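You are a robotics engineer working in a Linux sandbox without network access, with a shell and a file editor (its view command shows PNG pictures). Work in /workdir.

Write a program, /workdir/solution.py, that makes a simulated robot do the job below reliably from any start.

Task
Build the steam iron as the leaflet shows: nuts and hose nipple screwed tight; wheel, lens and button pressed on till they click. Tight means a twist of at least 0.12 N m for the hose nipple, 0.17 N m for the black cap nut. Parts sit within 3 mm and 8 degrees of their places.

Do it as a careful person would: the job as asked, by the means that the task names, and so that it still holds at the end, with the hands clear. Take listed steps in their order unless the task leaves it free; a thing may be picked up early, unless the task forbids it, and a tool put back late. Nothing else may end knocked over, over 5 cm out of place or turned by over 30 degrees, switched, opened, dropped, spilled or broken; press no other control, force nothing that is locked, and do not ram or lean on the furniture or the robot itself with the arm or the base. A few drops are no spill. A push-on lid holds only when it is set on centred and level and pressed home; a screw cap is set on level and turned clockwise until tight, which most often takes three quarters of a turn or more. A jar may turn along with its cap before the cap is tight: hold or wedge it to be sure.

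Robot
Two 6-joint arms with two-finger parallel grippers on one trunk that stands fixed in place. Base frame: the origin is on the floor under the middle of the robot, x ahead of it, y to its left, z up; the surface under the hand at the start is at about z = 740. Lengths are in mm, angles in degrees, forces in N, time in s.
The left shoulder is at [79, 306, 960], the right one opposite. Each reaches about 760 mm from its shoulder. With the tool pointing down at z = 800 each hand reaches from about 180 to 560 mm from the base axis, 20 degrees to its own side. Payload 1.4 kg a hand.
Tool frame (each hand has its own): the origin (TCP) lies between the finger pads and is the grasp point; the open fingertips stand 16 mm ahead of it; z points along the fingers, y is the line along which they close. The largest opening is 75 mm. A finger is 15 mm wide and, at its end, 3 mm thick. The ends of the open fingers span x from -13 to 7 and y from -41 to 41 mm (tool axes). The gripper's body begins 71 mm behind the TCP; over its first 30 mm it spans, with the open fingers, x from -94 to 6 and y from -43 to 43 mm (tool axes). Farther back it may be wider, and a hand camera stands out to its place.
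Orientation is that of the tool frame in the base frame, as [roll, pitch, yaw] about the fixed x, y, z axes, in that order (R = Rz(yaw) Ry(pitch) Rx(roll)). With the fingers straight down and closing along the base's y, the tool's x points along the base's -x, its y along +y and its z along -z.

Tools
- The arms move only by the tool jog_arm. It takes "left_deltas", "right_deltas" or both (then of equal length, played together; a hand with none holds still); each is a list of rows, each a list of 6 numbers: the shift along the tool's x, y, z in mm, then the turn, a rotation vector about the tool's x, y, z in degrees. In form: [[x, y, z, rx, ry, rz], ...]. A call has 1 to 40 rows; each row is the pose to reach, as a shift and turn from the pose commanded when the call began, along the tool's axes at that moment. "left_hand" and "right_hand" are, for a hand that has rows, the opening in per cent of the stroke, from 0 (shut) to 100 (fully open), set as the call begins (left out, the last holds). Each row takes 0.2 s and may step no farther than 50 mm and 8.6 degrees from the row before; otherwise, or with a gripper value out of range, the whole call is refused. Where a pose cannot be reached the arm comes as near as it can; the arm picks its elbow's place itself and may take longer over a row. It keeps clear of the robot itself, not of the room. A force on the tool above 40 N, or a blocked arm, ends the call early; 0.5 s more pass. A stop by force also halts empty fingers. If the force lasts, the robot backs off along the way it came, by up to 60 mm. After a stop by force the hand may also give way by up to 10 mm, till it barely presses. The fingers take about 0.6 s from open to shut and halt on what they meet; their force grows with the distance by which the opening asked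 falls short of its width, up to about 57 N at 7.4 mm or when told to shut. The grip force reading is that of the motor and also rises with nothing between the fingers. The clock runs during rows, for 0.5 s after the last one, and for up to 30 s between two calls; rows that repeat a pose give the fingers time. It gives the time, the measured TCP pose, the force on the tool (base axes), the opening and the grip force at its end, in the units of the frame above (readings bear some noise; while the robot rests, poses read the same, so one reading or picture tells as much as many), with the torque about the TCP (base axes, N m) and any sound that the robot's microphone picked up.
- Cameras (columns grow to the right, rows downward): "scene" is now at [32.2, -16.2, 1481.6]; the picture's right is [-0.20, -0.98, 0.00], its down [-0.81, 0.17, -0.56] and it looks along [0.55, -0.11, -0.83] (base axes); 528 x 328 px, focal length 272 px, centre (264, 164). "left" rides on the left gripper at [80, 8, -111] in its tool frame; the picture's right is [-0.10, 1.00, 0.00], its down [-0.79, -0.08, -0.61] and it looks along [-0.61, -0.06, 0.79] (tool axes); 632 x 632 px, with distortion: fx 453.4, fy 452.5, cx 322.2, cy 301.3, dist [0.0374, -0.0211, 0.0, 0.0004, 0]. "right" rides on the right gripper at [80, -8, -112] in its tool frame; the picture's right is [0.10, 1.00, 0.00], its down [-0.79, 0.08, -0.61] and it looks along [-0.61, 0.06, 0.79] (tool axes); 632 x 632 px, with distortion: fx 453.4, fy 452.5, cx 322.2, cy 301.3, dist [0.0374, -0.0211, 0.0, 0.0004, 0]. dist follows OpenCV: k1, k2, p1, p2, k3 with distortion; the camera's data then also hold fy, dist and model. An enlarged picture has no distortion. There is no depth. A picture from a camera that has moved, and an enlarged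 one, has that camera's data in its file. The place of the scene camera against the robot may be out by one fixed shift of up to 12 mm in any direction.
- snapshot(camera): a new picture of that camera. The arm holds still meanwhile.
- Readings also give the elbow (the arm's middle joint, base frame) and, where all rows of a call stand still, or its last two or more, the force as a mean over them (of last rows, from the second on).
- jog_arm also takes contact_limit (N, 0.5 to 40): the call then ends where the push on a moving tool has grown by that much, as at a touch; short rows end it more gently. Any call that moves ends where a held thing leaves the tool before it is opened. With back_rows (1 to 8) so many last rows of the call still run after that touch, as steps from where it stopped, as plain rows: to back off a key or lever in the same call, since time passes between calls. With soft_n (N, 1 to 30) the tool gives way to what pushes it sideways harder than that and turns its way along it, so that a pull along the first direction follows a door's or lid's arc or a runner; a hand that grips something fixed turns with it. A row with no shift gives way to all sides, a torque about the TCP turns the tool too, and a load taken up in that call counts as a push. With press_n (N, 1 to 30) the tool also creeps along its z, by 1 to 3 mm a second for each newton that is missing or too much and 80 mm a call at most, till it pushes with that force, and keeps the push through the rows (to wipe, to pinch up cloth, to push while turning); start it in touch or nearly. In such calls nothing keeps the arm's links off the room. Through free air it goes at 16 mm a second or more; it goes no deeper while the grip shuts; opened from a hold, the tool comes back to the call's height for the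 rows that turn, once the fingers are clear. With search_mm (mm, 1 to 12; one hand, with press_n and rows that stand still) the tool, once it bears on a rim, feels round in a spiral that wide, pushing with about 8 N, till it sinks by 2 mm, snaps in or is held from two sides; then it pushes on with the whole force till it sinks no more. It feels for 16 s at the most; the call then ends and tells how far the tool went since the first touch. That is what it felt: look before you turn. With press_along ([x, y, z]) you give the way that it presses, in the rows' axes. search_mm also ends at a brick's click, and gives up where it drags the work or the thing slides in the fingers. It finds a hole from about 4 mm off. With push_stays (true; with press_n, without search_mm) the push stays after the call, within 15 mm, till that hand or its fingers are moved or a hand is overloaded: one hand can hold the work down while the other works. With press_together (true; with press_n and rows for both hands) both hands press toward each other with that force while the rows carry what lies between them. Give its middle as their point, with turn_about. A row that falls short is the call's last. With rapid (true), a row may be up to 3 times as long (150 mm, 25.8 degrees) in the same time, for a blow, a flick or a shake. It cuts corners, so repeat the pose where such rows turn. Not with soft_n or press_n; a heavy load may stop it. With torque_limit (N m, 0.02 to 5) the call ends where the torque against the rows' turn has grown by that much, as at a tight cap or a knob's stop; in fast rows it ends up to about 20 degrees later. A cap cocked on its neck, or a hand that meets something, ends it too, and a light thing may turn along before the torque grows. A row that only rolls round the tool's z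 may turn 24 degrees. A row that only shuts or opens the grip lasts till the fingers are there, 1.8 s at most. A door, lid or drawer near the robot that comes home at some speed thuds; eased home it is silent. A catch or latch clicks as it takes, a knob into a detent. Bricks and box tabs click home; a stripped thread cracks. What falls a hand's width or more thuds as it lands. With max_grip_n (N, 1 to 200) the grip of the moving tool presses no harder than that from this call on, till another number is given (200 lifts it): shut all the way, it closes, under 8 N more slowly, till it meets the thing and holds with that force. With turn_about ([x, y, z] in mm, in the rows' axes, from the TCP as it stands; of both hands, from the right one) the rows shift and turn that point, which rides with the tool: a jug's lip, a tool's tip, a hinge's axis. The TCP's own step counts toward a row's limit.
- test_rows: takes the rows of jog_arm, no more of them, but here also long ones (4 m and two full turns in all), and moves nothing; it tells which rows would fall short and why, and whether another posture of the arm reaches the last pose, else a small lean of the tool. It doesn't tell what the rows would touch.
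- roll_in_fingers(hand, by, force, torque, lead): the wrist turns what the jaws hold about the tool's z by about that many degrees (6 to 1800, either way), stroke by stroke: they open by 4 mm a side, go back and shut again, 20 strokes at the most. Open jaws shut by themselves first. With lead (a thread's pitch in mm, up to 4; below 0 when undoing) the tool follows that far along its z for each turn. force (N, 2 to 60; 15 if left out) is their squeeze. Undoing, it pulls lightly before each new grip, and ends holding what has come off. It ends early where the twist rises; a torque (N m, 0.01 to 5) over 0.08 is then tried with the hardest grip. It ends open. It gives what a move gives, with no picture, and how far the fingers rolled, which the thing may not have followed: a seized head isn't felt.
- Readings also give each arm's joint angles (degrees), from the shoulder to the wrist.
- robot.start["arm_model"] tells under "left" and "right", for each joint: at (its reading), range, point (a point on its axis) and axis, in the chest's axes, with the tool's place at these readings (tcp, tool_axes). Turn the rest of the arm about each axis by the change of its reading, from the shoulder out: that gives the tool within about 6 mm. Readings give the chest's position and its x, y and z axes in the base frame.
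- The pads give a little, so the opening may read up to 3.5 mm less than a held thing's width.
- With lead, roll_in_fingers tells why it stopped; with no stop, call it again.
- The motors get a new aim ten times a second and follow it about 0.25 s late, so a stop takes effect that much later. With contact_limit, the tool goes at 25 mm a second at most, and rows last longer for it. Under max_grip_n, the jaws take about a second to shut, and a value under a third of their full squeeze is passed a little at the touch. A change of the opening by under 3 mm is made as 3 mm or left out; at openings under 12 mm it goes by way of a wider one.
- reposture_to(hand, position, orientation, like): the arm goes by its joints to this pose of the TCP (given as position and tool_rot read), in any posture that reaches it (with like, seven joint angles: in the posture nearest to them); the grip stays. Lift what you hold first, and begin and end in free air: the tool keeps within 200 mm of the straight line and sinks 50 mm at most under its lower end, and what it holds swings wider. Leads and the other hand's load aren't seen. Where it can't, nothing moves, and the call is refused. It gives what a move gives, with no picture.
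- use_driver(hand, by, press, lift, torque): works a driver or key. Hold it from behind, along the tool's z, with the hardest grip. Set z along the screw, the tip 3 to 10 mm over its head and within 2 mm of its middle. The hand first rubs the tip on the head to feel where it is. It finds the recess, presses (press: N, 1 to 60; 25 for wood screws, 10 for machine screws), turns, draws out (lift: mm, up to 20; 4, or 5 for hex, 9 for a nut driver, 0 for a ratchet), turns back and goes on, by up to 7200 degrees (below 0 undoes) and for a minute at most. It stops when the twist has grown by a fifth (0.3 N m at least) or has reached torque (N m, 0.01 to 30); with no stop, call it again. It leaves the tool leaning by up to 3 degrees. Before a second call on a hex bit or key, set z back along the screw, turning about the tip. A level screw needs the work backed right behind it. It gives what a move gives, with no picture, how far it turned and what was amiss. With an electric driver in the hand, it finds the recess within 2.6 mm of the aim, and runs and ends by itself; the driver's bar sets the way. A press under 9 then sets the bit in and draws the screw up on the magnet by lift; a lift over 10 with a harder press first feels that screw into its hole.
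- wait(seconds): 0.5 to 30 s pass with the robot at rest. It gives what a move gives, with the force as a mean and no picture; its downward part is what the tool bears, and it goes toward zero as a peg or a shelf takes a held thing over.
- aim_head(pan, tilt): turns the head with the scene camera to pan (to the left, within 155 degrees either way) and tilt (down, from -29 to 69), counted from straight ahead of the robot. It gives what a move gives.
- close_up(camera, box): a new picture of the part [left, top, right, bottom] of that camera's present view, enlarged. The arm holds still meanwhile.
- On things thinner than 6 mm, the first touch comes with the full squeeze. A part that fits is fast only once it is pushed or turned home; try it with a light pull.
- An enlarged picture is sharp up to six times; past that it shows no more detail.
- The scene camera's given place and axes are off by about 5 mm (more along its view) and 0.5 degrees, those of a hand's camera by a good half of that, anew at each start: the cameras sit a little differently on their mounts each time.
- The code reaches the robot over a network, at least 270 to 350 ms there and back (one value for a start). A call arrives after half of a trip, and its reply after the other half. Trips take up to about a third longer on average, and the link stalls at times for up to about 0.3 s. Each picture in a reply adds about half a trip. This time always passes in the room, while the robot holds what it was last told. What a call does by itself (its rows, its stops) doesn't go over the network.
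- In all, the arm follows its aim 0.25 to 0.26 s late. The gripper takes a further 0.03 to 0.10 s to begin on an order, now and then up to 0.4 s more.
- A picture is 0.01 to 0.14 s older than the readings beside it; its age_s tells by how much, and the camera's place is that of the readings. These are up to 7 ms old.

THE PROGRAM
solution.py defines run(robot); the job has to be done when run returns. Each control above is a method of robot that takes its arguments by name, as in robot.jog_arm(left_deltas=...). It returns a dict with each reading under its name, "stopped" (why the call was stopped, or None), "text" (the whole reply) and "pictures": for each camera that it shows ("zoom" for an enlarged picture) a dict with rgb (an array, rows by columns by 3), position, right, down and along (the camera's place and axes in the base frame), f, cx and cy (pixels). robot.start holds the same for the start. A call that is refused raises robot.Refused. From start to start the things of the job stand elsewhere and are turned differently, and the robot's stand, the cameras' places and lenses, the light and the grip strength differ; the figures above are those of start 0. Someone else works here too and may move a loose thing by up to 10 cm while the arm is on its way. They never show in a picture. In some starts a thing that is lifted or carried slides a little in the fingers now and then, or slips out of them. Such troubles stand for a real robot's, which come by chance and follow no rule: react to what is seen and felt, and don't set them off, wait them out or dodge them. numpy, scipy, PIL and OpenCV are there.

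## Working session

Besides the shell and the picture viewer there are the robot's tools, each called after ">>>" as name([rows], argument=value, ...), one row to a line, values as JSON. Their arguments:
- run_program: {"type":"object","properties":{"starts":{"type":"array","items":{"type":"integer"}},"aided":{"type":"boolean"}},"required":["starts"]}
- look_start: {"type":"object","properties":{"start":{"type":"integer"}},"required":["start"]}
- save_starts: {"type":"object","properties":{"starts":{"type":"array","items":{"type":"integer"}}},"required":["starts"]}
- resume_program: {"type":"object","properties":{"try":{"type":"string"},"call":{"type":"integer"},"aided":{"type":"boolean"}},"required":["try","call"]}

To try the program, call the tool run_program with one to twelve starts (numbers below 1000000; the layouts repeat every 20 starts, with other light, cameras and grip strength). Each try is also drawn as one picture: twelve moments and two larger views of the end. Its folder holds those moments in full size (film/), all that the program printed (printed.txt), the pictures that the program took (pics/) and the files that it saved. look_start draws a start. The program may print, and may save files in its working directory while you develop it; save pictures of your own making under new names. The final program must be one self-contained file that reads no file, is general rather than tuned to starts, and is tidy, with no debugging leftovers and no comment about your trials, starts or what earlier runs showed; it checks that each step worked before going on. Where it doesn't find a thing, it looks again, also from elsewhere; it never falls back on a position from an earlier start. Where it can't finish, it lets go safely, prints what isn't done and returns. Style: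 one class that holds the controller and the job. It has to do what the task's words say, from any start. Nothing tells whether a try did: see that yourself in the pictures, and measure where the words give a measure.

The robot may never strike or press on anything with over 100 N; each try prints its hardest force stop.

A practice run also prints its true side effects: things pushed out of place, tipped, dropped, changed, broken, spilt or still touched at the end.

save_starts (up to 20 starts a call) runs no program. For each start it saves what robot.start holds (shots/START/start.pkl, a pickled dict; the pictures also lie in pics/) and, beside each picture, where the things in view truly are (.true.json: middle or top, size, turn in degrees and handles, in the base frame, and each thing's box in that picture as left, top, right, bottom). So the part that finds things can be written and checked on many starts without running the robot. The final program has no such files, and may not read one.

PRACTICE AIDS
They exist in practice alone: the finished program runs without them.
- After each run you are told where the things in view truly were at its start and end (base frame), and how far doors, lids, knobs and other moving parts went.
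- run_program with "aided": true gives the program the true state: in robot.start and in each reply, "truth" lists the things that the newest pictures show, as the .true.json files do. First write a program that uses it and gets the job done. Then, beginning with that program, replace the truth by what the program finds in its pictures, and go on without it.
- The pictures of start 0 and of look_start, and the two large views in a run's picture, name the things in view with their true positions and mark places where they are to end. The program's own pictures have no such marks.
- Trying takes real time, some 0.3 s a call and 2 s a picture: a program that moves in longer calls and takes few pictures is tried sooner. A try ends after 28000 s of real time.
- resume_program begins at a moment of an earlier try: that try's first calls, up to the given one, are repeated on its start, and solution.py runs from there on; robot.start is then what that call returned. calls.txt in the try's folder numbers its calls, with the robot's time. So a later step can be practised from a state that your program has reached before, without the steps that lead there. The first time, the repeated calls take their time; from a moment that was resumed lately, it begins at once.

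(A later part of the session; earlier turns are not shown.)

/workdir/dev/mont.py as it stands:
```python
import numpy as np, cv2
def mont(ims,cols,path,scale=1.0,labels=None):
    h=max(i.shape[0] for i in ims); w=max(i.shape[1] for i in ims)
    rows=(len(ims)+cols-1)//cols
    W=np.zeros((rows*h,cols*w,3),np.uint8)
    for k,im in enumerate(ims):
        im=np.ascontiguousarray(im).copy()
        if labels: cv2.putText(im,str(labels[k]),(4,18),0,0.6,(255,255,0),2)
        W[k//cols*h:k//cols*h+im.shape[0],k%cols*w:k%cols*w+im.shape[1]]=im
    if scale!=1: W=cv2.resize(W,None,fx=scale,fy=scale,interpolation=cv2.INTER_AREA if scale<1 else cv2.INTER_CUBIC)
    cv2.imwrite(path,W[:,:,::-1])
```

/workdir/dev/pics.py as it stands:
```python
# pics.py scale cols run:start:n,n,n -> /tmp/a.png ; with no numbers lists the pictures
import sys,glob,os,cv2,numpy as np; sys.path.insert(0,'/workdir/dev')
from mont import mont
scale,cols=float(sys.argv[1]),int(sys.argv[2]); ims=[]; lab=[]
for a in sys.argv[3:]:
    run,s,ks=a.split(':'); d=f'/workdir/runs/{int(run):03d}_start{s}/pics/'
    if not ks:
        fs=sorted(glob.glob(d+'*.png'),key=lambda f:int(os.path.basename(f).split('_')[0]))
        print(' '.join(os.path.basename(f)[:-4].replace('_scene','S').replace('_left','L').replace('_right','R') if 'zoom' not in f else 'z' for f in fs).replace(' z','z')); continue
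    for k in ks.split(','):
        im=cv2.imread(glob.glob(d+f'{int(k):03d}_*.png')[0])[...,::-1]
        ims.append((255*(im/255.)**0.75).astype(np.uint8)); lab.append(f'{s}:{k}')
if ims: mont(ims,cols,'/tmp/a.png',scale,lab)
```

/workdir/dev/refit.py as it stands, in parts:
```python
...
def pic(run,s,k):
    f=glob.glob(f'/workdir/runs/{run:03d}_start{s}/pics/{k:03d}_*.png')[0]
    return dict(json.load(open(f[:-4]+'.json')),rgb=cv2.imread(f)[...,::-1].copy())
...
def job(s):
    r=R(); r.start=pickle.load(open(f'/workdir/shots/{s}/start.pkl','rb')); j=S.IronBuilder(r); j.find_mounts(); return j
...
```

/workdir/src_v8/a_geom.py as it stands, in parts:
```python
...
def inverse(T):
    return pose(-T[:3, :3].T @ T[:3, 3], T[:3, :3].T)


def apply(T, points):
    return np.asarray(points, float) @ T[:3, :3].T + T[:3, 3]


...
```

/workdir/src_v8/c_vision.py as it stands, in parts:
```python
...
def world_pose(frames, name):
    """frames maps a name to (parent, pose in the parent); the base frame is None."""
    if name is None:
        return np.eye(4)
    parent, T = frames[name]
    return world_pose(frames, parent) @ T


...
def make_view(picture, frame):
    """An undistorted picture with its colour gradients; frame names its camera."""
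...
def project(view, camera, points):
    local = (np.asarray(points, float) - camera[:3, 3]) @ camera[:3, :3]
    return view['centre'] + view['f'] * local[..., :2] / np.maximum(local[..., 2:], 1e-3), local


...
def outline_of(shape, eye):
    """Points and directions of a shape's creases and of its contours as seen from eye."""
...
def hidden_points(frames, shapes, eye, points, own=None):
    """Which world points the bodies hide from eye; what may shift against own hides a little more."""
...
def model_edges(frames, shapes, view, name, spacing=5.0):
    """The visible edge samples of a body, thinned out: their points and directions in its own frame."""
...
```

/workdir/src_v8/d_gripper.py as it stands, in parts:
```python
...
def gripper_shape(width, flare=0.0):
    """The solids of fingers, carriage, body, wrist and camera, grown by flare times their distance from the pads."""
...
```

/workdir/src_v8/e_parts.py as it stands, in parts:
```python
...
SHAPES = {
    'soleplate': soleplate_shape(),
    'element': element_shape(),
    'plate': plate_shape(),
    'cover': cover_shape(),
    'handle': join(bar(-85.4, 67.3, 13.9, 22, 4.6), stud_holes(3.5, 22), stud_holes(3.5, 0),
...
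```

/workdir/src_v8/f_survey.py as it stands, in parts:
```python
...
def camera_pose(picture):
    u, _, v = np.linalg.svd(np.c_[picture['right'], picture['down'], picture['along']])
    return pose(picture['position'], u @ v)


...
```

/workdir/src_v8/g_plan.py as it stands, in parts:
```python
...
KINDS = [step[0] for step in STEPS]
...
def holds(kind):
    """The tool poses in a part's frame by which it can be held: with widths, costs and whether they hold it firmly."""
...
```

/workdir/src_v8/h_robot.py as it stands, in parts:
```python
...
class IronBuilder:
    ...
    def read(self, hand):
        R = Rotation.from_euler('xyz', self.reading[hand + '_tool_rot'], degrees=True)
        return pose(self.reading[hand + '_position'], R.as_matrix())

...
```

```bash
cd /workdir && cat src/d_gripper.py src/e_parts.py src/g_plan.py && python3 dev/refit.py
```

```text
# ----------------------------------------------------------------------------- the gripper (tool frame)

def finger_outline(width):
    """The contours of both fingers as their own camera sees them."""
    fingers = []
    for s in (1, -1):
        outer = [(6.5, s * (width / 2 + y), z)
                 for y, z in ((22.2, -48), (14.7, -30), (7.2, -12), (5.1, 0), (2.5, 14.5))]
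        inner = [(x, s * width / 2, z)
                 for x, z in ((6.5, 14.5), (-4.5, 15.5), (-14, 6), (-22, -5), (-30, -18), (-39, -32))]
        fingers.append(wire(outer + inner))
    return join(*fingers)


def cuboid(xs, ys, zs):
    return np.array([(x, y, z) for x in xs for y in ys for z in zs], float)


@functools.lru_cache(None)
def gripper_shape(width, flare=0.0):
    """The solids of fingers, carriage, body, wrist and camera, grown by flare times their distance from the pads."""
    sections = ((15.5, -5, 2.5), (0, -18, 5.2), (-12, -26, 7.3), (-50, -56, 23), (-66, -94, 23))
    hulls = [np.vstack([cuboid((x, 6.5), (s * width / 2, s * (width / 2 + y)), (z,)) for z, x, y in pair])
             for s in (1, -1) for pair in zip(sections, sections[1:])]
    hulls += [cuboid((-94, 6.5), (-width / 2 - 10, width / 2 + 10), (-63, -75)),
              cuboid((-94, 6.5), (-44, 44), (-71, -101)),
              np.vstack([circle(35, z, 10, -HAND[0]) for z in (-101, -270)]),
              cuboid((-15, 85), (-15, 15), (-114, -140)), cuboid((67, 108), (-23, 23), (-100, -142))]
    hulls = [corners + np.sign(corners - corners.mean(0)) * flare * np.clip(-corners[:, 2:], 0, 110)
             for corners in hulls]
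    return dict(make_shape(hulls=hulls), skin=np.vstack(hulls), margin=1.0)


def fingertips(width):
    return np.vstack(gripper_shape(round(width))['hulls'][0:8:4])


# ----------------------------------------------------------------------------- the parts
# Each part stands on z = 0. The long ones have their origin between the studs and x towards the heel.

TABLE, TRAY_FLOOR, TRAY_RIM = 740.0, 744.0, 756.0
STUD_X, STUD_TOP = 47.5, 141.6
SOLE_TOP, PAD_TOP, PLATE_TOP, STRIP_TOP, POST_TOP, HANDLE_TOP = 14.0, 23.0, 31.0, 59.8, 104.8, 126.8
FUSE_X, LENS_X, BUTTON_X, STUB = -25.9, -70.4, -74.3, (66.6, 34.8)


def hull_outline(nose, corner, heel, half_widths):
    return mirrored([(nose, 0)] + list(zip((-100, -80, -60, -40, -20, 0, 20, 45, 70, corner, heel), half_widths)))


def stud_holes(r, z):
    return join(ring(r, z, -STUD_X), ring(r, z, STUD_X))


def soleplate_shape():
    outline = hull_outline(-115.7, 87.6, 91.4, (12.8, 26.5, 37.3, 45.5, 50.9, 54.0, 54.9, 54.5, 53.5, 52.0, 48.1))
    bend = [(-40.5 - 21.3 * np.cos(a), 21.3 * np.sin(a)) for a in np.linspace(0, np.pi / 2, 5)]
    pad = mirrored(bend + [(57.9, 21.3)])
    stud = [(2.9, PAD_TOP), (2.9, 120.0), (2.9, STUD_TOP - 0.9), (2.0, STUD_TOP)]
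    return join(slab(outline, 2.0, SOLE_TOP), slab(pad, SOLE_TOP, PAD_TOP, False),
                *(lathe(stud, x, creases=(0, 1, 3)) for x in (-STUD_X, STUD_X)))


def element_shape():
    bend = [(-40.5 - 27.75 * np.sin(a), 27.75 * np.cos(a), 3.9) for a in np.linspace(0, np.pi, 9)]
    tube = [(60, 27.75, 3.9), *bend, (60, -27.75, 3.9)]
    return join(*(rod(a, b, 4.0) for a, b in zip(tube, tube[1:])), block(60, 75.8, 33, 0, 18.7),
                *(lathe([(2.9, 18.7), (2.9, 21.1)], 68, y) for y in (-22, 22)))


def plate_shape():
    shape = join(block(-57.35, 57.35, 25.85, 0.3, 7.8), stud_holes(3.5, 7.8), ring(6.5, 7.8, FUSE_X), ring(12.95, 7.8))
    sides = [((s * 11, s * 57.35), (-25.85, 25.85)) for s in (1, -1)]
    sides += [((-57.35, 57.35), (s * 12, s * 25.85)) for s in (1, -1)]
    return dict(shape, solids=make_shape(hulls=[cuboid(xs, ys, (0.3, 7.8)) for xs, ys in sides])['solids'])


def cover_shape():
    outline = hull_outline(-111.0, 84.9, 88.7, (9.3, 23.0, 33.6, 42.5, 48.0, 51.1, 52.1, 51.6, 50.7, 49.4, 45.6))
    label = raised([(7.5, -42.9), (67.4, -42.9), (67.4, -27.1), (7.5, -27.1)], 35.5)
    return join(slab(outline, 0, 35.5, False), block(-79.2, 77.3, 18.85, 35.5, 45.3), wire(label, True),
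                stud_holes(3.8, 45.3), ring(5.85, 45.3), lathe([(4, 45.3), (4, 50.2), (2.9, 51.4)], LENS_X),
                lathe([(7.7, 35.5), (7.7, 45.8), (3.85, 45.8), (3.85, 53.5), (3, 54.6)], *STUB, creases=(0, 1, 2, 4)))


SHAPES = {
    'soleplate': soleplate_shape(),
    'element': element_shape(),
    'plate': plate_shape(),
    'cover': cover_shape(),
    'handle': join(bar(-85.4, 67.3, 13.9, 22, 4.6), stud_holes(3.5, 22), stud_holes(3.5, 0),
                   lathe([(4, 22), (4, 27), (3.1, 28)], BUTTON_X)),
    'fuse': lathe([(5.9, 0.6), (5.9, 4), (5.7, 4), (5.7, 16.8), (5.9, 16.8), (5.9, 19.7), (5, 20.9)],
                  creases=(0, 1, 4, 5, 6)),
    'thermostat': lathe([(12.45, 0), (12.45, 5.5), (12.45, 18.6), (11.6, 19.4), (4.5, 19.4), (4.5, 36.8), (3, 36.8),
                         (3, 44), (2, 45)], creases=(0, 1, 2, 4, 5, 8)),
    'spacer': join(lathe([(8, 0), (8, 15.5)]), ring(3.5, 14.8), ring(3.5, 0)),
    'wheel': join(lathe([(15.5, 0), (15.5, 12.3), (14.7, 13.7)]), ring(9.85, 14), ring(3.2, 0)),
    'lens': join(lathe([(7, 0), (7, 10.8), (5, 12.9)]), ring(4.2, 0)),
    'nipple': join(lathe([(10.1, 0), (10.1, 12), (5.15, 12), (5.15, 21), (6.2, 22), (6.2, 26.9), (4.6, 28.6)],
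                         creases=(0, 1, 2, 4, 5, 6)), ring(2.1, 28.6), ring(4.2, 0)),
    'post': join(lathe([(8.45, 0), (8.45, 45)]), ring(3.5, 44.5), ring(3.5, 0)),
    'washer': join(lathe([(9.3, 0), (9.3, 2.6)]), ring(3.5, 2.6), ring(3.5, 0)),
    'nut': join(lathe([(11.2, 0), (11.2, 15.6), (8.5, 18.2)]), ring(3.3, 0)),
    'button': join(lathe([(7.7, 0), (7.7, 11), (5.75, 13)]), ring(4.2, 0)),
}


# ----------------------------------------------------------------------------- the job and the ways to hold its parts

IRON = 'soleplate'

# In the leaflet's order: part, its seat on the soleplate, the height at which its foot meets its guide, how it ends.
STEPS = (
    ('element', (0, 0, SOLE_TOP), PAD_TOP, 'lay'),
    ('plate', (0, 0, PAD_TOP), STUD_TOP, 'slide'),
    ('fuse', (FUSE_X, 0, PAD_TOP), PLATE_TOP, 'push'),
    ('thermostat', (0, 0, PAD_TOP), PLATE_TOP, 'lay'),
    ('spacer', (-STUD_X, 0, PLATE_TOP), STUD_TOP, 'slide'),
    ('spacer', (STUD_X, 0, PLATE_TOP), STUD_TOP, 'slide'),
    ('cover', (0, 0, STRIP_TOP - 45.3), STUD_TOP - 33, 'slide'),
    ('wheel', (0, 0, STRIP_TOP + 1), PAD_TOP + 45, 'snap'),
    ('lens', (LENS_X, 0, STRIP_TOP), STRIP_TOP + 6, 'snap'),
    ('nipple', (*STUB, STRIP_TOP), STRIP_TOP + 9.2, 'screw'),
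    ('post', (-STUD_X, 0, STRIP_TOP), STUD_TOP, 'slide'),
    ('post', (STUD_X, 0, STRIP_TOP), STUD_TOP, 'slide'),
    ('handle', (0, 0, POST_TOP), STUD_TOP, 'slide'),
    ('washer', (-STUD_X, 0, HANDLE_TOP), STUD_TOP, 'slide'),
    ('washer', (STUD_X, 0, HANDLE_TOP), STUD_TOP, 'slide'),
    ('nut', (-STUD_X, 0, HANDLE_TOP + 2.8), STUD_TOP, 'screw'),
    ('nut', (STUD_X, 0, HANDLE_TOP + 2.8), STUD_TOP, 'screw'),
    ('button', (BUTTON_X, 0, HANDLE_TOP), HANDLE_TOP + 6, 'snap'),
)
KINDS = [step[0] for step in STEPS]
TIGHT = {'nipple': 0.12, 'nut': 0.17}

# The parts whose seat moves with another part than the soleplate.
GUIDES = {'fuse': 'plate', 'thermostat': 'plate', 'wheel': 'thermostat', 'lens': 'cover', 'nipple': 'cover',
          'button': 'handle'}

# Where a part is gripped: x, y and the height of the fingertips; the tool's yaws in the part's frame; the width held.
GRIPS = {
    'soleplate': [((x, 0, z), range(0, 360, 15), 5.8) for x in (-STUD_X, STUD_X) for z in (70, 100, 131)],
    'element': [((68, 21, 11), (90,), 15.8), ((68, -21, 11), (-90,), 15.8), ((68, 0, 5), (0, 180), 66)],
    'plate': [((x, 0, 2), (0, 180), 51.7) for x in (-32, 0, 32)],
    'cover': [((x, 0, 37.5), (0, 180), 37.7) for x in (-25, 0, 25)]
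    + [((*STUB, 46.5), (-78, -64, -50, 102, 116, 130), 7.7), ((LENS_X, 0, 46.3), (-104, -90, -76, 76, 90, 104), 8)],
    'handle': [((x, 0, 6), (0, 180), 27.8) for x in (-25, 0, 25)],
    'fuse': [((0, 0, 11), (0,), 11.6)],
    'thermostat': [((0, 0, 26), (0,), 9), ((0, 0, 38), (0,), 6)],
    'spacer': [((0, 0, 5), (0,), 16)],
    'wheel': [((0, 0, 4), (0,), 31)],
    'lens': [((0, 0, 3), (0,), 14)],
    'nipple': [((0, 0, 2.5), (0,), 20.2)],
    'post': [((0, 0, 20), (0,), 16.9)],
    'washer': [((0, 0, -3), (0,), 18.6)],
    'nut': [((0, 0, 3), (0,), 22.4)],
    'button': [((0, 0, 3), (0,), 15.4)],
}
TILTS = (0, -13, 13, -24, 24, 35, 44, 50, 55)
PAD = np.array([0.0, 0.0, 9.0])
# The gripper is taken to be larger by this share of the distance from its pads, since its angle is not exact.
FLARE = 0.04
WORKROOM = make_shape(hulls=[cuboid((-120, 100), (-60, 60), (0, 220))])
ROBOT = make_shape(hulls=[cuboid((100, 172), (-450, 450), (TABLE, 925))])


def kind_of(name):
    return name.split()[0]


def names_of(kind):
    return ['%s %d' % (kind, index) for index, other in enumerate(KINDS) if other == kind]


@functools.lru_cache(None)
def holds(kind):
    """The tool poses in a part's frame by which it can be held: with widths, costs and whether they hold it firmly."""
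    found = []
    for ((x, y, z), yaws, width), tilt in itertools.product(GRIPS[kind], TILTS):
        for yaw in np.radians(yaws):
            T = tool_pose((0, 0, 0), yaw, np.radians(tilt)) @ pose(-PAD)
            tip = apply(T, fingertips(0))[:, 2].min()
            cost, firm = (tilt / 20) ** 2 + (width < 8) + 5 * (width > 60), kind != 'cover' or width > 10
            if kind == IRON:
                cost, firm = cost + 8 * np.cos(yaw) ** 2 + z / 60, abs(np.cos(yaw)) < 0.4 and z < 120
            elif not firm:
                cost += 12 * abs(np.cos(yaw - np.arctan2(y, x))) + 4 * (x < 0)
            elif kind != 'element':
                cost += abs(x) / 50
            found.append((pose((x, y, z - tip)) @ T, width, cost + 4 * (not firm), firm))
    return [np.array(column) for column in zip(*found)]


# The hold by which the element's loop points straight ahead, and where a part lies when the loop draws it.
RAKE = np.abs(holds('element')[0][:, 0, 2] + np.sin(np.radians(44))).argmin()
LOOP_X, LOOP_SLACK = -40.5, 11.3


def spins(kind):
    """The turns about its axis that leave a part the same."""
    return np.array([level((0, 0, 0), yaw) for yaw in np.radians([0] if kind in LONG else range(0, 360, 15))])


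def solid_world(bodies):
    """Joins (shape, pose) pairs to one shape in their common frame."""
    solids = [(normals @ T[:3, :3].T, offsets - normals @ T[:3, :3].T @ T[:3, 3], apply(T, centre), radius)
              for shape, T in bodies for normals, offsets, centre, radius in shape['solids']]
    return {'skin': np.vstack([apply(T, shape['skin']) for shape, T in bodies]), 'solids': solids}


def distance(solids, points, limit):
    """How far points stay outside of convex solids, up to limit; negative within them."""
    if len(points):
        centres, radii = (np.array([solid[k] for solid in solids]) for k in (2, 3))
        near = cdist(centres, points) < radii[:, None] + limit
        for k in np.flatnonzero(near.any(1)):
            limit = min(limit, (points[near[k]] @ solids[k][0].T + solids[k][1]).max(1).min())
    return limit


def clearance(shape, T, world, limit):
    points, skin = apply(T, shape['skin']), world['skin']
    skin = skin[((skin > points.min(0) - limit) & (skin < points.max(0) + limit)).all(1)]
    return distance(world['solids'], points, distance(shape['solids'], apply(inverse(T), skin), limit))


def crowding(T, width, world, floor):
    """What it costs to have the gripper this near to other things and its body this near to the floor."""
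    for flare, cost in ((FLARE, 0), (0, 4)):
        shape = gripper_shape(round(width), flare)
        if apply(T, shape['skin'][shape['skin'][:, 2] < -30])[:, 2].min() > floor + 10 - 100 * flare:
            room = clearance(shape, T, world, 6.0)
            if room > 0.8:
                return cost + 3 * (1 - room / 6) ** 2
    return np.inf


def opening_for(width, room):
    return min(width + 2 * room, 75.0)


@functools.lru_cache(None)
def built_before(index):
    return solid_world([(SHAPES[IRON], np.eye(4))] + [(SHAPES[step[0]], pose(step[1])) for step in STEPS[:index]])


def seating(index, T, width):
    """What it costs in a step to have the tool at T on the soleplate, and how far above T it lets go."""
    _, seat, entry, ending = STEPS[index]
    best = (np.inf, 0)
    for drop in (0, 5, 10, 20, 30, 42) if ending == 'slide' else (0,):
        if drop / 12 < best[0] and drop <= max(entry - seat[2] - 7, 0):
            cost = crowding(lifted(T, drop), opening_for(width, 3), built_before(index), 0)
            best = min(best, (drop / 12 + cost, drop))
    return best


@functools.lru_cache(None)
def seatings(index):
    """For a step, by hold and spin: the tool's pose on the soleplate and its cost."""
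    kind, seat = STEPS[index][:2]
    grips, widths, _, firm = holds(kind)
    tools = pose(seat) @ spins(kind) @ grips[:, None]
    costs = [[seating(index, T, width)[0] if able else np.inf for T in row]
             for row, width, able in zip(tools, widths, firm)]
    return tools, np.array(costs)


def carried_doubt(grip, doubt):
    """A covariance about the pads, in the tool's axes, as one of the part that is held by this grip."""
    R, p = grip[:3, :3], apply(grip, PAD)
    move = np.block([[R, np.cross(p, R.T).T], [np.zeros((3, 3)), R]])
    return move @ doubt @ move.T


def longest_run(flags):
    """The slice of the longest stretch of true flags."""
    edges = np.flatnonzero(np.diff(np.r_[0, flags, 0])).reshape(-1, 2)
    return slice(*max(edges, key=np.ptp, default=(0, 0)))
126 306 read [415.49 -62.9  930.22] tilt 24.411950279025337 q [-57.89  54.25  44.25  79.39 -24.33  94.35]
  moved [ 2.68 11.68 -8.22] [0.3  1.52 2.2 ] share 0.7885857400700759
  hold 3 [(0.0, 0)]
126 347 read [415.88 -63.55 926.08] tilt 24.079711181053362 q [-57.8   54.68  44.26  79.06 -24.    94.27]
  moved [ 3.01 11.53 -8.32] [0.35 1.55 2.21] share 0.77498930087203
  hold 3 [(0.0, 0)]
132 890 read [309.14 -27.29 921.23] tilt 5.649422517632714 q [ 52.12  24.67  87.48  62.29   0.99 -36.98]
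  moved [  7.16 -19.5   -2.34] [-3.57  3.51  0.31] share 0.7176847942679268
  hold 0 [(0.0, 0)]
132 937 read [310.72 -28.9  918.26] tilt 4.81983620531579 q [ 51.81  25.41  87.13  62.72   0.88 -38.03]
  moved [  6.66 -20.38  -3.27] [-3.67  3.79  0.29] share 0.7005306180517308
  hold 0 [(0.0, 0)]
```

```bash
cd /workdir && cat > dev/refit2.py <<'EOF'
import sys; sys.path.insert(0,'/workdir/dev')
from refit import *
for s,hand,ks,mid,yaw,done,w,h in ((126,'left',(306,347),(425,-61),-90,2,11.3,3),(132,'right',(890,937),(318,13),-91,14,18.0,0)):
    j=job(s); st=j.robot.start
    nominal=S.inverse(j.read(hand))@S.camera_pose(st['pictures'][hand])
    p=pic(24,s,ks[0]); T=S.camera_pose(p)@S.inverse(nominal)
    kind=S.KINDS[done]; n=f'{kind} {done}'; grip=S.holds(kind)[0][h]
    frames={**j.frames,hand:(None,T),n:(hand,S.inverse(grip))}; shapes={hand:S.gripper_shape(round(w)),n:S.SHAPES[kind]}
    view=S.make_view(p,hand+' camera')
    cam=S.world_pose(frames,view['frame']); P=S.world_pose(frames,n)
    pts,d=S.outline_of(shapes[n],S.apply(S.inverse(P),cam[:3,3]))
    uv,loc=S.project(view,cam,S.apply(P,pts))
    print(s,len(pts),uv.mean(0),loc.mean(0),'hidden',S.hidden_points(frames,shapes,cam[:3,3],S.apply(P,pts),n).mean(),len(S.model_edges(frames,shapes,view,n)[0]))
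    print(frames[hand+' camera'][1], nominal)
EOF
python3 dev/refit2.py; python3 dev/pics.py 0.5 4 24:126:306,307,308,309 24:132:890,891,892,893
```

```text
126 354 [323.47 269.76] [  0.63 -10.94 158.78] hidden 1.0 0
[[  -0.1    -0.79   -0.61   85.8 ]
 [   0.99   -0.08   -0.07    8.99]
 [   0.     -0.61    0.79 -116.61]
 [   0.      0.      0.      1.  ]] [[  -0.1    -0.79   -0.61   79.51]
 [   1.     -0.08   -0.06    7.37]
 [  -0.     -0.61    0.79 -110.24]
 [   0.      0.      0.      1.  ]]
132 272 [320.   273.23] [ -0.57  -9.21 152.66] hidden 1.0 0
[[   0.1    -0.79   -0.6    85.08]
 [   0.99    0.08    0.06   -8.36]
 [  -0.     -0.61    0.79 -115.63]
 [   0.      0.      0.      1.  ]] [[   0.1    -0.79   -0.61   78.99]
 [   1.      0.08    0.06   -8.27]
 [  -0.     -0.61    0.79 -111.72]
 [   0.      0.      0.      1.  ]]Traceback (most recent call last):
  File "/workdir/dev/pics.py", line 11, in <module>
    im=cv2.imread(glob.glob(d+f'{int(k):03d}_*.png')[0])[...,::-1]
                  ~~~~~~~~~~~~~~~~~~~~~~~~~~~~~~~~~~^^^
IndexError: list index out of range
```

View /tmp/a.png

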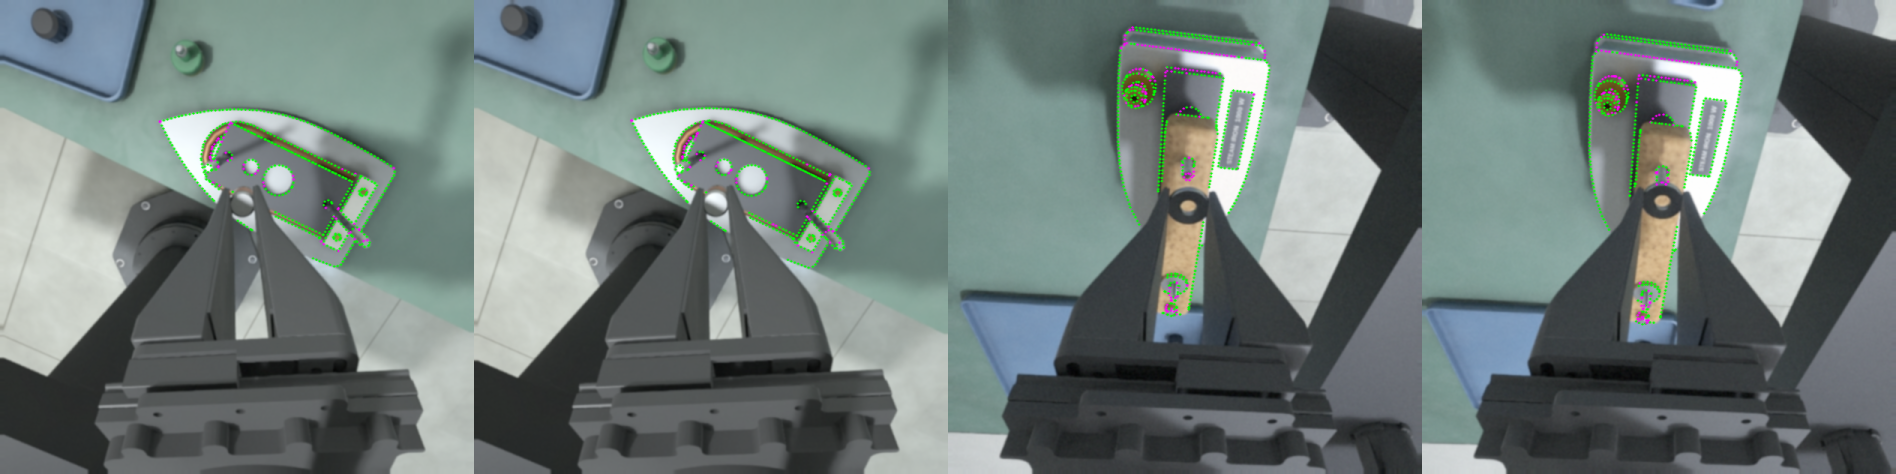

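```bash
cd /workdir && cat src/a_geom.py | sed -n 85,167p; ls runs/024_start128 | head; tail -30 runs/024_start128/calls.txt | cut -c1-220; cat runs/024_start128/printed.txt
```

```text
    return np.array([60.0, 300.0 * SIDE[hand], 960.1])


def bearing(hand, p):
    d = np.asarray(p)[:2] - arm_base(hand)[:2]
    return np.arctan2(d[1], d[0])


def forward(hand, q):
    links = np.array([UPPER_ARM, FOREARM, WRIST])
    pitch = np.array([q[1], q[1] + q[2] - FOREARM_BEND, q[1] + q[2] + q[3]])
    swing = turn(2, q[0])
    R = swing @ turn(1, pitch[2]) @ turn(0, q[4]) @ turn(2, q[5])
    return pose(arm_base(hand) + swing @ [20 + links @ np.sin(pitch), 0, links @ np.cos(pitch)] + R @ HAND, R)


def joints(hand, T):
    """Joint angles for tool poses; the arm is taken as stretched where a pose lies too far."""
    R = T[..., :3, :3]
    x, y, z = np.moveaxis(T[..., :3, 3] - R @ HAND - arm_base(hand), -1, 0)
    swing = np.arctan2(y, x)
    c, s = np.cos(swing)[..., None], np.sin(swing)[..., None]
    ahead, aside = c * R[..., 0, :] + s * R[..., 1, :], c * R[..., 1, :] - s * R[..., 0, :]
    pitch = np.arctan2(ahead[..., 2], R[..., 2, 2]) % (2 * np.pi)
    r, z = np.hypot(x, y) - 20 - WRIST * np.sin(pitch), z - WRIST * np.cos(pitch)
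    bend = np.arccos(np.clip((r * r + z * z - UPPER_ARM ** 2 - FOREARM ** 2) / (2 * UPPER_ARM * FOREARM), -1, 1))
    shoulder = np.arctan2(r, z) - np.arctan2(FOREARM * np.sin(bend), UPPER_ARM + FOREARM * np.cos(bend))
    elbow = bend + FOREARM_BEND
    return np.stack([swing, shoulder, elbow, pitch - shoulder - elbow,
                     -np.arcsin(np.clip(aside[..., 2], -1, 1)), np.arctan2(aside[..., 0], aside[..., 1])], -1)


def strain(q):
    """Grows from 0 as joints come near their limits, and is infinite beyond them."""
    room = np.minimum(q - JOINT_LOW, JOINT_HIGH - q) / np.radians([10, 10, 22, 10, 10, 14])
    return np.where(room < 0, np.inf, 3 * np.clip(1 - room, 0, 1) ** 2).sum(-1)


def lifted(T, height):
    return pose((0, 0, height)) @ T


def swung(hand, T, height):
    """T raised by the shoulder joint alone."""
    shoulder = level(arm_base(hand), joints(hand, T)[0]) @ pose((20, 0, 0))
    local = inverse(shoulder) @ T
    return shoulder @ pose(R=turn(1, -height / local[0, 3])) @ local


def gap(A, B):
    """The shift and the turn from pose A to pose B, along the base's axes."""
    return np.r_[B[:3, 3] - A[:3, 3], Rotation.from_matrix(B[:3, :3] @ A[:3, :3].T).as_rotvec()]


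def nudged(T, change):
    return pose(T[:3, 3] + change[:3], Rotation.from_rotvec(change[3:]).as_matrix() @ T[:3, :3])


def span(change):
    """The length of a shift or, if that takes longer, of a turn."""
    return max(np.linalg.norm(change[:3]), 330 * np.linalg.norm(change[3:]))


def line(A, B):
    change = gap(A, B)
    return [nudged(A, share * change) for share in np.linspace(0, 1, int(span(change) / 8) + 2)]


def slopes(function, x):
    """How the pose that function gives shifts and turns with each of its arguments."""
    T = function(x)
    return np.array([gap(T, function(x + step)) for step in 1e-4 * np.eye(len(x))]).T / 1e-4


def paced(hand, path, speed, last):
    """Picks a joint goal for each row from a dense path: speed mm apart at most, slowing to last at the end."""
    tools = [forward(hand, q) for q in path]
    lengths = np.cumsum([0] + [span(gap(A, B)) + 1e-6 for A, B in zip(tools, tools[1:])])
    marks, step = [lengths[-1]], last
    while marks[-1] > 1.2 * step:
        marks.append(marks[-1] - step)
        step = min(1.7 * step, speed, 6 + 0.45 * marks[-1])
    return list(np.array([np.interp(marks[::-1], lengths, angles) for angles in np.transpose(path)]).T)
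calls.txt
film
film.png
pics
printed.txt
solution.py
1067 2293.9 s jog_arm
1068 2296.1 s jog_arm
1069 2298.1 s jog_arm
1070 2300.2 s jog_arm
1071 2300.7 s snapshot
1072 2303.7 s jog_arm
1073 2305.8 s jog_arm
1074 2308.6 s jog_arm
1075 2309.8 s reposture_to
1076 2311.5 s jog_arm
1077 2311.9 s snapshot
1078 2312.5 s close_up
1079 2313.1 s close_up
1080 2316.5 s jog_arm
1081 2316.9 s snapshot
1082 2319.2 s jog_arm
1083 2321.4 s jog_arm
1084 2321.8 s snapshot
1085 2325.0 s jog_arm
1086 2327.1 s jog_arm
1087 2329.2 s jog_arm
1088 2332.1 s jog_arm
1089 2333.3 s reposture_to
1090 2335.0 s jog_arm
1091 2335.4 s snapshot
1092 2336.0 s close_up
1093 2336.6 s close_up
1094 2339.3 s jog_arm
1095 2341.0 s jog_arm
1096 2346.4 s jog_arm
Setback: the left arm was stopped: stopped in row 5 (left hand): the held thing left the tool; the commanded pose is now the measured one
Setback: the nut is not seen where it was
The iron is built.
```

```bash
cd /workdir && cat src/z_dev.py | sed -n 1,193p
```

```text
# ---- development only
import pickle, time, traceback
np.set_printoptions(precision=2, suppress=True, linewidth=220)


_make_view, _fit = make_view, fit
LAST = {}


def make_view(picture, frame):
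    return dict(_make_view(picture, frame), source={k: v for k, v in picture.items() if k != 'rgb'})


def fit(frames, shapes, sights, free, searches=()):
    LAST.update(frames=frames, sights=sights, free=free, searches=searches, time=time.time())
    return _fit(frames, shapes, sights, free, searches)


class Dev(IronBuilder):
    pictures = 0
    count = 0
    calls = 0

    def __init__(self, robot):
        self.file = open('log.txt', 'w')
        super().__init__(robot)

    def log(self, *words):
        def show(w):
            if isinstance(w, np.ndarray) and w.shape == (6,):
                return str(np.r_[w[:3], np.degrees(w[3:])])
            return '%.2f' % w if isinstance(w, float) else str(w)
        print('%6.1f c%d' % (self.reading['clock'], self.calls), *map(show, words), file=self.file, flush=True)
        if words[0] in ('check', 'stroke') or words[:2] == ('hover', 'cover'):
            self.truth()

    known = None

    def truth(self):
        things = self.known['things'] if isinstance(self.known, dict) else self.known or []
        for sole in [t for t in things if t['name'] == 'soleplate']:
            back = inverse(level(sole['centre'], np.radians(sole['yaw'])))
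            words = ['%s %s z%s t%s y%s' % (t['name'].split()[-1], apply(back, t['centre'])[:2].round(1), [z - 740 for z in t['foot_top_z']], t.get('tilt'), t['yaw'])
                     for t in things if t is not sole and (np.abs(apply(back, t['centre'])[:2]) < (110, 55)).all()]
            self.log('   truth', sole['centre'], sole['yaw'], ' | '.join(words))

    def call(self, tool, **arguments):
        reply = super().call(tool, **arguments)
        self.calls += 1
        if reply.get('truth'):
            self.known = reply['truth']
        for picture in reply.get('pictures', {}).values():
            picture['index'] = self.pictures
            self.pictures += 1
        if 'left_position' in reply:
            text = [l for l in reply['text'].split('\n') if not l.startswith(('stops so far', 'left_', 'right_', 'clock', 'chest', 'head pan', 'left joints allow', 'right joints allow'))]
            if text and TALK:
                self.log('   text', tool, ' | '.join(text)[:400])
        return reply

    def drive(self, hand, goals, *a, **k):
        reply = super().drive(hand, goals, *a, **k)
        self.log('   drive', hand, len(goals), 'left deg', np.degrees(goals[-1] - self.angles[hand]).round(2).tolist(),
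                 'mm', gap(self.read(hand), forward(hand, goals[-1]))[:3], 'F', list(map(float, self.reading[hand + '_ft_force'])), 'w', self.width(hand), 'q', np.degrees(self.angles[hand]).round().astype(int).tolist())
        return reply

    def note(self, hand, frames, shapes, sights, support, shares):
        self.count += 1
        views = list({id(v): v for v, _ in sights}.values())
        tiles, ids, spent = [], [id(v) for v in views], time.time() - LAST['time']
        pickle.dump(dict(frames=LAST['frames'], free=LAST['free'], hand=hand, width=self.width(hand), names=list(self.shapes), fitted=frames,
                         views=[(v['source'], v['frame']) for v in views], sights=[(ids.index(id(v)), n) for v, n in sights],
                         searches=[(ids.index(id(v)), n) for v, n in LAST['searches'] if id(v) in ids]), open('look%03d.pkl' % self.count, 'wb'))
        for view in views:
            im = np.ascontiguousarray((255 * (view['image'].clip(0, 255) / 255) ** 0.7).astype('u1'))
            for v, name in sights:
                if v is view:
                    edges = model_edges(frames, shapes, view, name)
                    if len(edges[0]):
                        uv, normal, _, _ = edge_geometry(frames, view, name, *edges)
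                        o, c = edge_candidates(view, uv, normal, 3)
                        for (u, w), ok in zip(uv, ((np.abs(o) < 1.5) * c).max(1) > 0.05):
                            cv2.circle(im, (int(u * 16), int(w * 16)), 13, (0, 255, 0) if ok else (255, 0, 255), -1, cv2.LINE_AA, 4)
            tiles.append(np.pad(im, ((0, 632 - im.shape[0]), (0, 0), (0, 0))) if im.shape[0] < 632 else im[:632])
        if tiles:
            cv2.imwrite('look%03d.jpg' % self.count, np.hstack(tiles)[..., ::-1], [1, 85])
        self.log('  look %d' % self.count, '%.1fs' % spent, np.array(shares), hand, 'hand moved', gap(self.frames[hand][1], frames[hand][1]),
                 ' '.join('%s%d:%.2f/%d' % (n[:4], [id(x) for x in views].index(id(v)), s, c) for (v, n), (s, c) in zip(sights, support) if c > 8))
        for name in self.carried(hand):
            self.log('     load moved', gap(frames[hand][1] @ self.frames[name][1], world_pose(frames, name)))

    kept = 0

    def keep(self, hand, name, views, guesses, prior):
        self.kept += 1
        pickle.dump(dict(frames=self.frames, names=list(self.shapes), hand=hand, name=name, guesses=guesses, prior=prior, known=self.known,
                         views=[(v['source'], v['frame']) for v in views]), open('exam%02d.pkl' % self.kept, 'wb'))

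    def truth_of(self, name):
        things = self.known['things'] if isinstance(self.known, dict) else self.known or []
        key = {'plate': 'pressure plate', 'handle': 'cork handle', 'fuse': 'fuse', 'cover': 'cover', 'nut': 'nut'}.get(kind_of(name), kind_of(name))
        self.log('   truly', [(t['centre'], t.get('tilt'), t['yaw'], t['foot_top_z']) for t in things if key in t['name']])

    def drop_test(self):
        rng = np.random.default_rng(int(abs(self.robot.start['left_position'][0]) * 10))
        self.find_mounts()
        self.survey()
        self.shift_iron()
        for kind in [DROPS[k] for k in rng.permutation(len(DROPS))][:NDROP]:
            try:
                name = [n for n in self.loose() if kind_of(n) == kind][0]
                taking = self.takings(name)
                costs = {hand: taking[hand] + 2 * rng.random(taking[hand].shape) for hand in SIDE}
                cost, hand, hold, spin = min((c.min(), hand, *np.unravel_index(c.argmin(), c.shape)) for hand, c in costs.items())
                self.log('DROP TEST', name, cost, hand, hold)
                if cost > 12:
                    continue
                self.take(hand, name, hold, spin)
                goal = self.tool(hand)
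                goal = pose(np.r_[(self.where(IRON)[:2, 3] - self.where(name)[:2, 3]) * rng.uniform(0, 0.9), rng.uniform(60, 170)]) @ goal
                goal = self.aloft(hand, nudged(goal, np.r_[0, 0, 0, np.radians(rng.normal(0, 7 if kind in LONG else 14, 3))]), 0)
                self.travel(hand, goal)
                self.jog(hand, [self.command[hand]] * 2, 75)
                self.trouble_at = self.tool(hand)[:3, 3]
                self.friction[hand], self.friction_doubt[hand] = self.unladen.pop(hand)
                self.forget(name)
                others = [n for n in self.loose() if kind_of(n) == kind]
                self.survey()
                self.truth_of(name)
                self.begin()
                for n in [n for n in self.loose() if kind_of(n) == kind and n not in self.disturbed]:
                    self.frames[n] = ('elsewhere', self.frames[n][1])
                    self.frames['elsewhere'] = (None, np.eye(4))
                self.log('RECOVERED', self.part_for(KINDS.index(kind)))
                self.truth_of(name)
            except (RuntimeError, self.robot.Refused) as trouble:
                self.log('SETBACK', trouble)
                self.free_hands()
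                self.put_aside()
            for n in self.shapes:
                if self.frames[n][0] == 'elsewhere':
                    self.frames[n] = (None, self.frames[n][1])
            self.survey() if name not in self.shapes else 0
        for hand in SIDE:
            self.park(hand)

    def choose_station(self):
        t = time.time()
        T = super().choose_station()
        now = self.where(IRON)
        self.log('station', now[:2, 3], np.degrees(yaw_of(now)), '->', T[:2, 3], np.degrees(yaw_of(T)), 'edge', self.edge[0, 3], time.time() - t)
        return T

    def find_mounts(self):
        if not self.robot.start['clock']:
            return super().find_mounts()
        import base64, zlib
        state = min((pickle.loads(zlib.decompress(base64.b64decode(x))) for x in STATES),
                    key=lambda state: np.abs(np.array(state['key']) - [self.reading[h + '_position'] for h in SIDE]).max())
        self.__dict__.update(state)
        if 'station' not in state and self.done:
            self.station = level((0, 0, 0), 0) if FLAT else self.where(IRON)
        self.shapes = {name: SHAPES[kind_of(name)] for name in state['names']}
        self.fixtures = [((ROBOT, TRAY, LEAFLET, RIB)[k], T) for k, T in state['fix']]
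        self.known = None
        self.log('resumed', np.array(state['key']) - [self.reading[h + '_position'] for h in SIDE])

    def begin(self):
        index = self.done
        if getattr(self, 'saved', None) != self.calls:
            self.saved = self.calls
            state = {k: v for k, v in self.__dict__.items() if k not in ('robot', 'file', 'shapes', 'fixtures', 'views', 'reading', 'known')}
            state['names'] = list(self.shapes)
            state['fix'] = [([ROBOT, TRAY, LEAFLET, RIB].index(s) if 0 else [id(x) for x in (ROBOT, TRAY, LEAFLET, RIB)].index(id(s)), T) for s, T in self.fixtures]
            state['views'] = {c: {k: v[k] for k in ('f', 'centre', 'frame', 'size')} for c, v in self.views.items()}
            state['key'] = [list(self.reading[h + '_position']) for h in SIDE]
            pickle.dump(state, open('state_%02d_c%d.pkl' % (index, self.calls), 'wb'))
            if index >= STOP_AT:
                raise ZeroDivisionError('stop')


TALK, STOP_AT, FLAT, DROPS, NDROP = True, 99, False, (), 4


def run(robot):
    job = Dev(robot)
    try:
        job.drop_test() if DROPS else job.build()
    except Exception as trouble:
        job.log(traceback.format_exc())
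        print('FAILED at step', job.done, repr(trouble)[:150])
```

```bash
cd /workdir && tail -100 runs/024_start128/calls.txt | awk '{printf "%s:%s ", $1,$4}'; echo; python3 dev/pics.py 0.5 4 24:128 | tail -c 600; cat dev/pics.py; sed -n 60,85p src/a_geom.py
```

```text
997:jog_arm 998:jog_arm 999:jog_arm 1000:jog_arm 1001:jog_arm 1002:jog_arm 1003:jog_arm 1004:jog_arm 1005:jog_arm 1006:jog_arm 1007:snapshot 1008:jog_arm 1009:jog_arm 1010:jog_arm 1011:jog_arm 1012:jog_arm 1013:jog_arm 1014:jog_arm 1015:jog_arm 1016:jog_arm 1017:jog_arm 1018:snapshot 1019:jog_arm 1020:jog_arm 1021:jog_arm 1022:jog_arm 1023:jog_arm 1024:jog_arm 1025:jog_arm 1026:snapshot 1027:jog_arm 1028:jog_arm 1029:jog_arm 1030:jog_arm 1031:jog_arm 1032:jog_arm 1033:snapshot 1034:close_up 1035:close_up 1036:jog_arm 1037:snapshot 1038:jog_arm 1039:jog_arm 1040:jog_arm 1041:jog_arm 1042:snapshot 1043:jog_arm 1044:jog_arm 1045:snapshot 1046:close_up 1047:close_up 1048:jog_arm 1049:snapshot 1050:close_up 1051:close_up 1052:jog_arm 1053:jog_arm 1054:snapshot 1055:close_up 1056:close_up 1057:jog_arm 1058:reposture_to 1059:jog_arm 1060:jog_arm 1061:jog_arm 1062:snapshot 1063:close_up 1064:close_up 1065:jog_arm 1066:snapshot 1067:jog_arm 1068:jog_arm 1069:jog_arm 1070:jog_arm 1071:snapshot 1072:jog_arm 1073:jog_arm 1074:jog_arm 1075:reposture_to 1076:jog_arm 1077:snapshot 1078:close_up 1079:close_up 1080:jog_arm 1081:snapshot 1082:jog_arm 1083:jog_arm 1084:snapshot 1085:jog_arm 1086:jog_arm 1087:jog_arm 1088:jog_arm 1089:reposture_to 1090:jog_arm 1091:snapshot 1092:close_up 1093:close_up 1094:jog_arm 1095:jog_arm 1096:jog_arm 
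# pics.py scale cols run:start:n,n,n -> /tmp/a.png ; with no numbers lists the pictures
import sys,glob,os,cv2,numpy as np; sys.path.insert(0,'/workdir/dev')
from mont import mont
scale,cols=float(sys.argv[1]),int(sys.argv[2]); ims=[]; lab=[]
for a in sys.argv[3:]:
    run,s,ks=a.split(':'); d=f'/workdir/runs/{int(run):03d}_start{s}/pics/'
    if not ks:
        fs=sorted(glob.glob(d+'*.png'),key=lambda f:int(os.path.basename(f).split('_')[0]))
        print(' '.join(os.path.basename(f)[:-4].replace('_scene','S').replace('_left','L').replace('_right','R') if 'zoom' not in f else 'z' for f in fs).replace(' z','z')); continue
    for k in ks.split(','):
        im=cv2.imread(glob.glob(d+f'{int(k):03d}_*.png')[0])[...,::-1]
        ims.append((255*(im/255.)**0.75).astype(np.uint8)); lab.append(f'{s}:{k}')
if ims: mont(ims,cols,'/tmp/a.png',scale,lab)
    return np.r_[T[:3, 3], Rotation.from_matrix(T[:3, :3]).as_rotvec()]


def yaw_of(T):
    return np.arctan2(T[1, 0], T[0, 0])


def lean_of(T):
    return np.arccos(np.clip(T[2, 2], -1, 1))


def wrap(angle):
    return (angle + np.pi) % (2 * np.pi) - np.pi


def unit(v):
    return v / np.maximum(np.linalg.norm(v, axis=-1, keepdims=True), 1e-12)


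def tool_pose(p, yaw, tilt=0.0):
    """Fingers down with the camera looking along yaw; tilt swings the fingertips that way."""
    return pose(p, turn(2, yaw) @ turn(1, np.pi - tilt))


def arm_base(hand):
    return np.array([60.0, 300.0 * SIDE[hand], 960.1])Traceback (most recent call last):
  File "/workdir/dev/pics.py", line 6, in <module>
    run,s,ks=a.split(':'); d=f'/workdir/runs/{int(run):03d}_start{s}/pics/'
    ^^^^^^^^
ValueError: not enough values to unpack (expected 3, got 2)
```

```bash
cd /workdir && python3 dev/pics.py 0.5 4 24:128: | tail -c 400; echo; ls runs/024_start128/film
```

```text
Rzz 721Rzz 725Rzz 733R 736Rzz 741Rzz 748Rzz 752Rzz 759R 762Rzz 770Rzz 775Rzz 782Rzz 787L 794L 797Lzz 802Lzz 811L 823L 835L 847L 858L 869L 881L 892L 902L 913L 919L 925Lzz 929L 930Lzz 937Szzzzzzzzzzzz 951Lzz 954Lzz 958L 964L 967Lzz 971Lzz 976Lzz 984L 996L 1006L 1017L 1027L 1039L 1049L 1060L 1072L 1084L 1092L 1099Lzz 1103L 1108L 1111Lzz 1115Lzz 1120Lzz 1128Lzz 1133L 1138L 1144Lzz 1148L 1151L 1158Lzz

00_0s.png
01_64s.png
02_132s.png
03_215s.png
04_341s.png
05_524s.png
06_818s.png
07_1010s.png
08_1253s.png
09_1541s.png
10_1960s.png
11_2347s.png
```

```bash
cd /workdir && python3 dev/pics.py 0.6 5 24:128:1112,1113,1116,1117,1121,1122,1129,1130,1145,1146,1159,1160
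```

```text
(no output)
```

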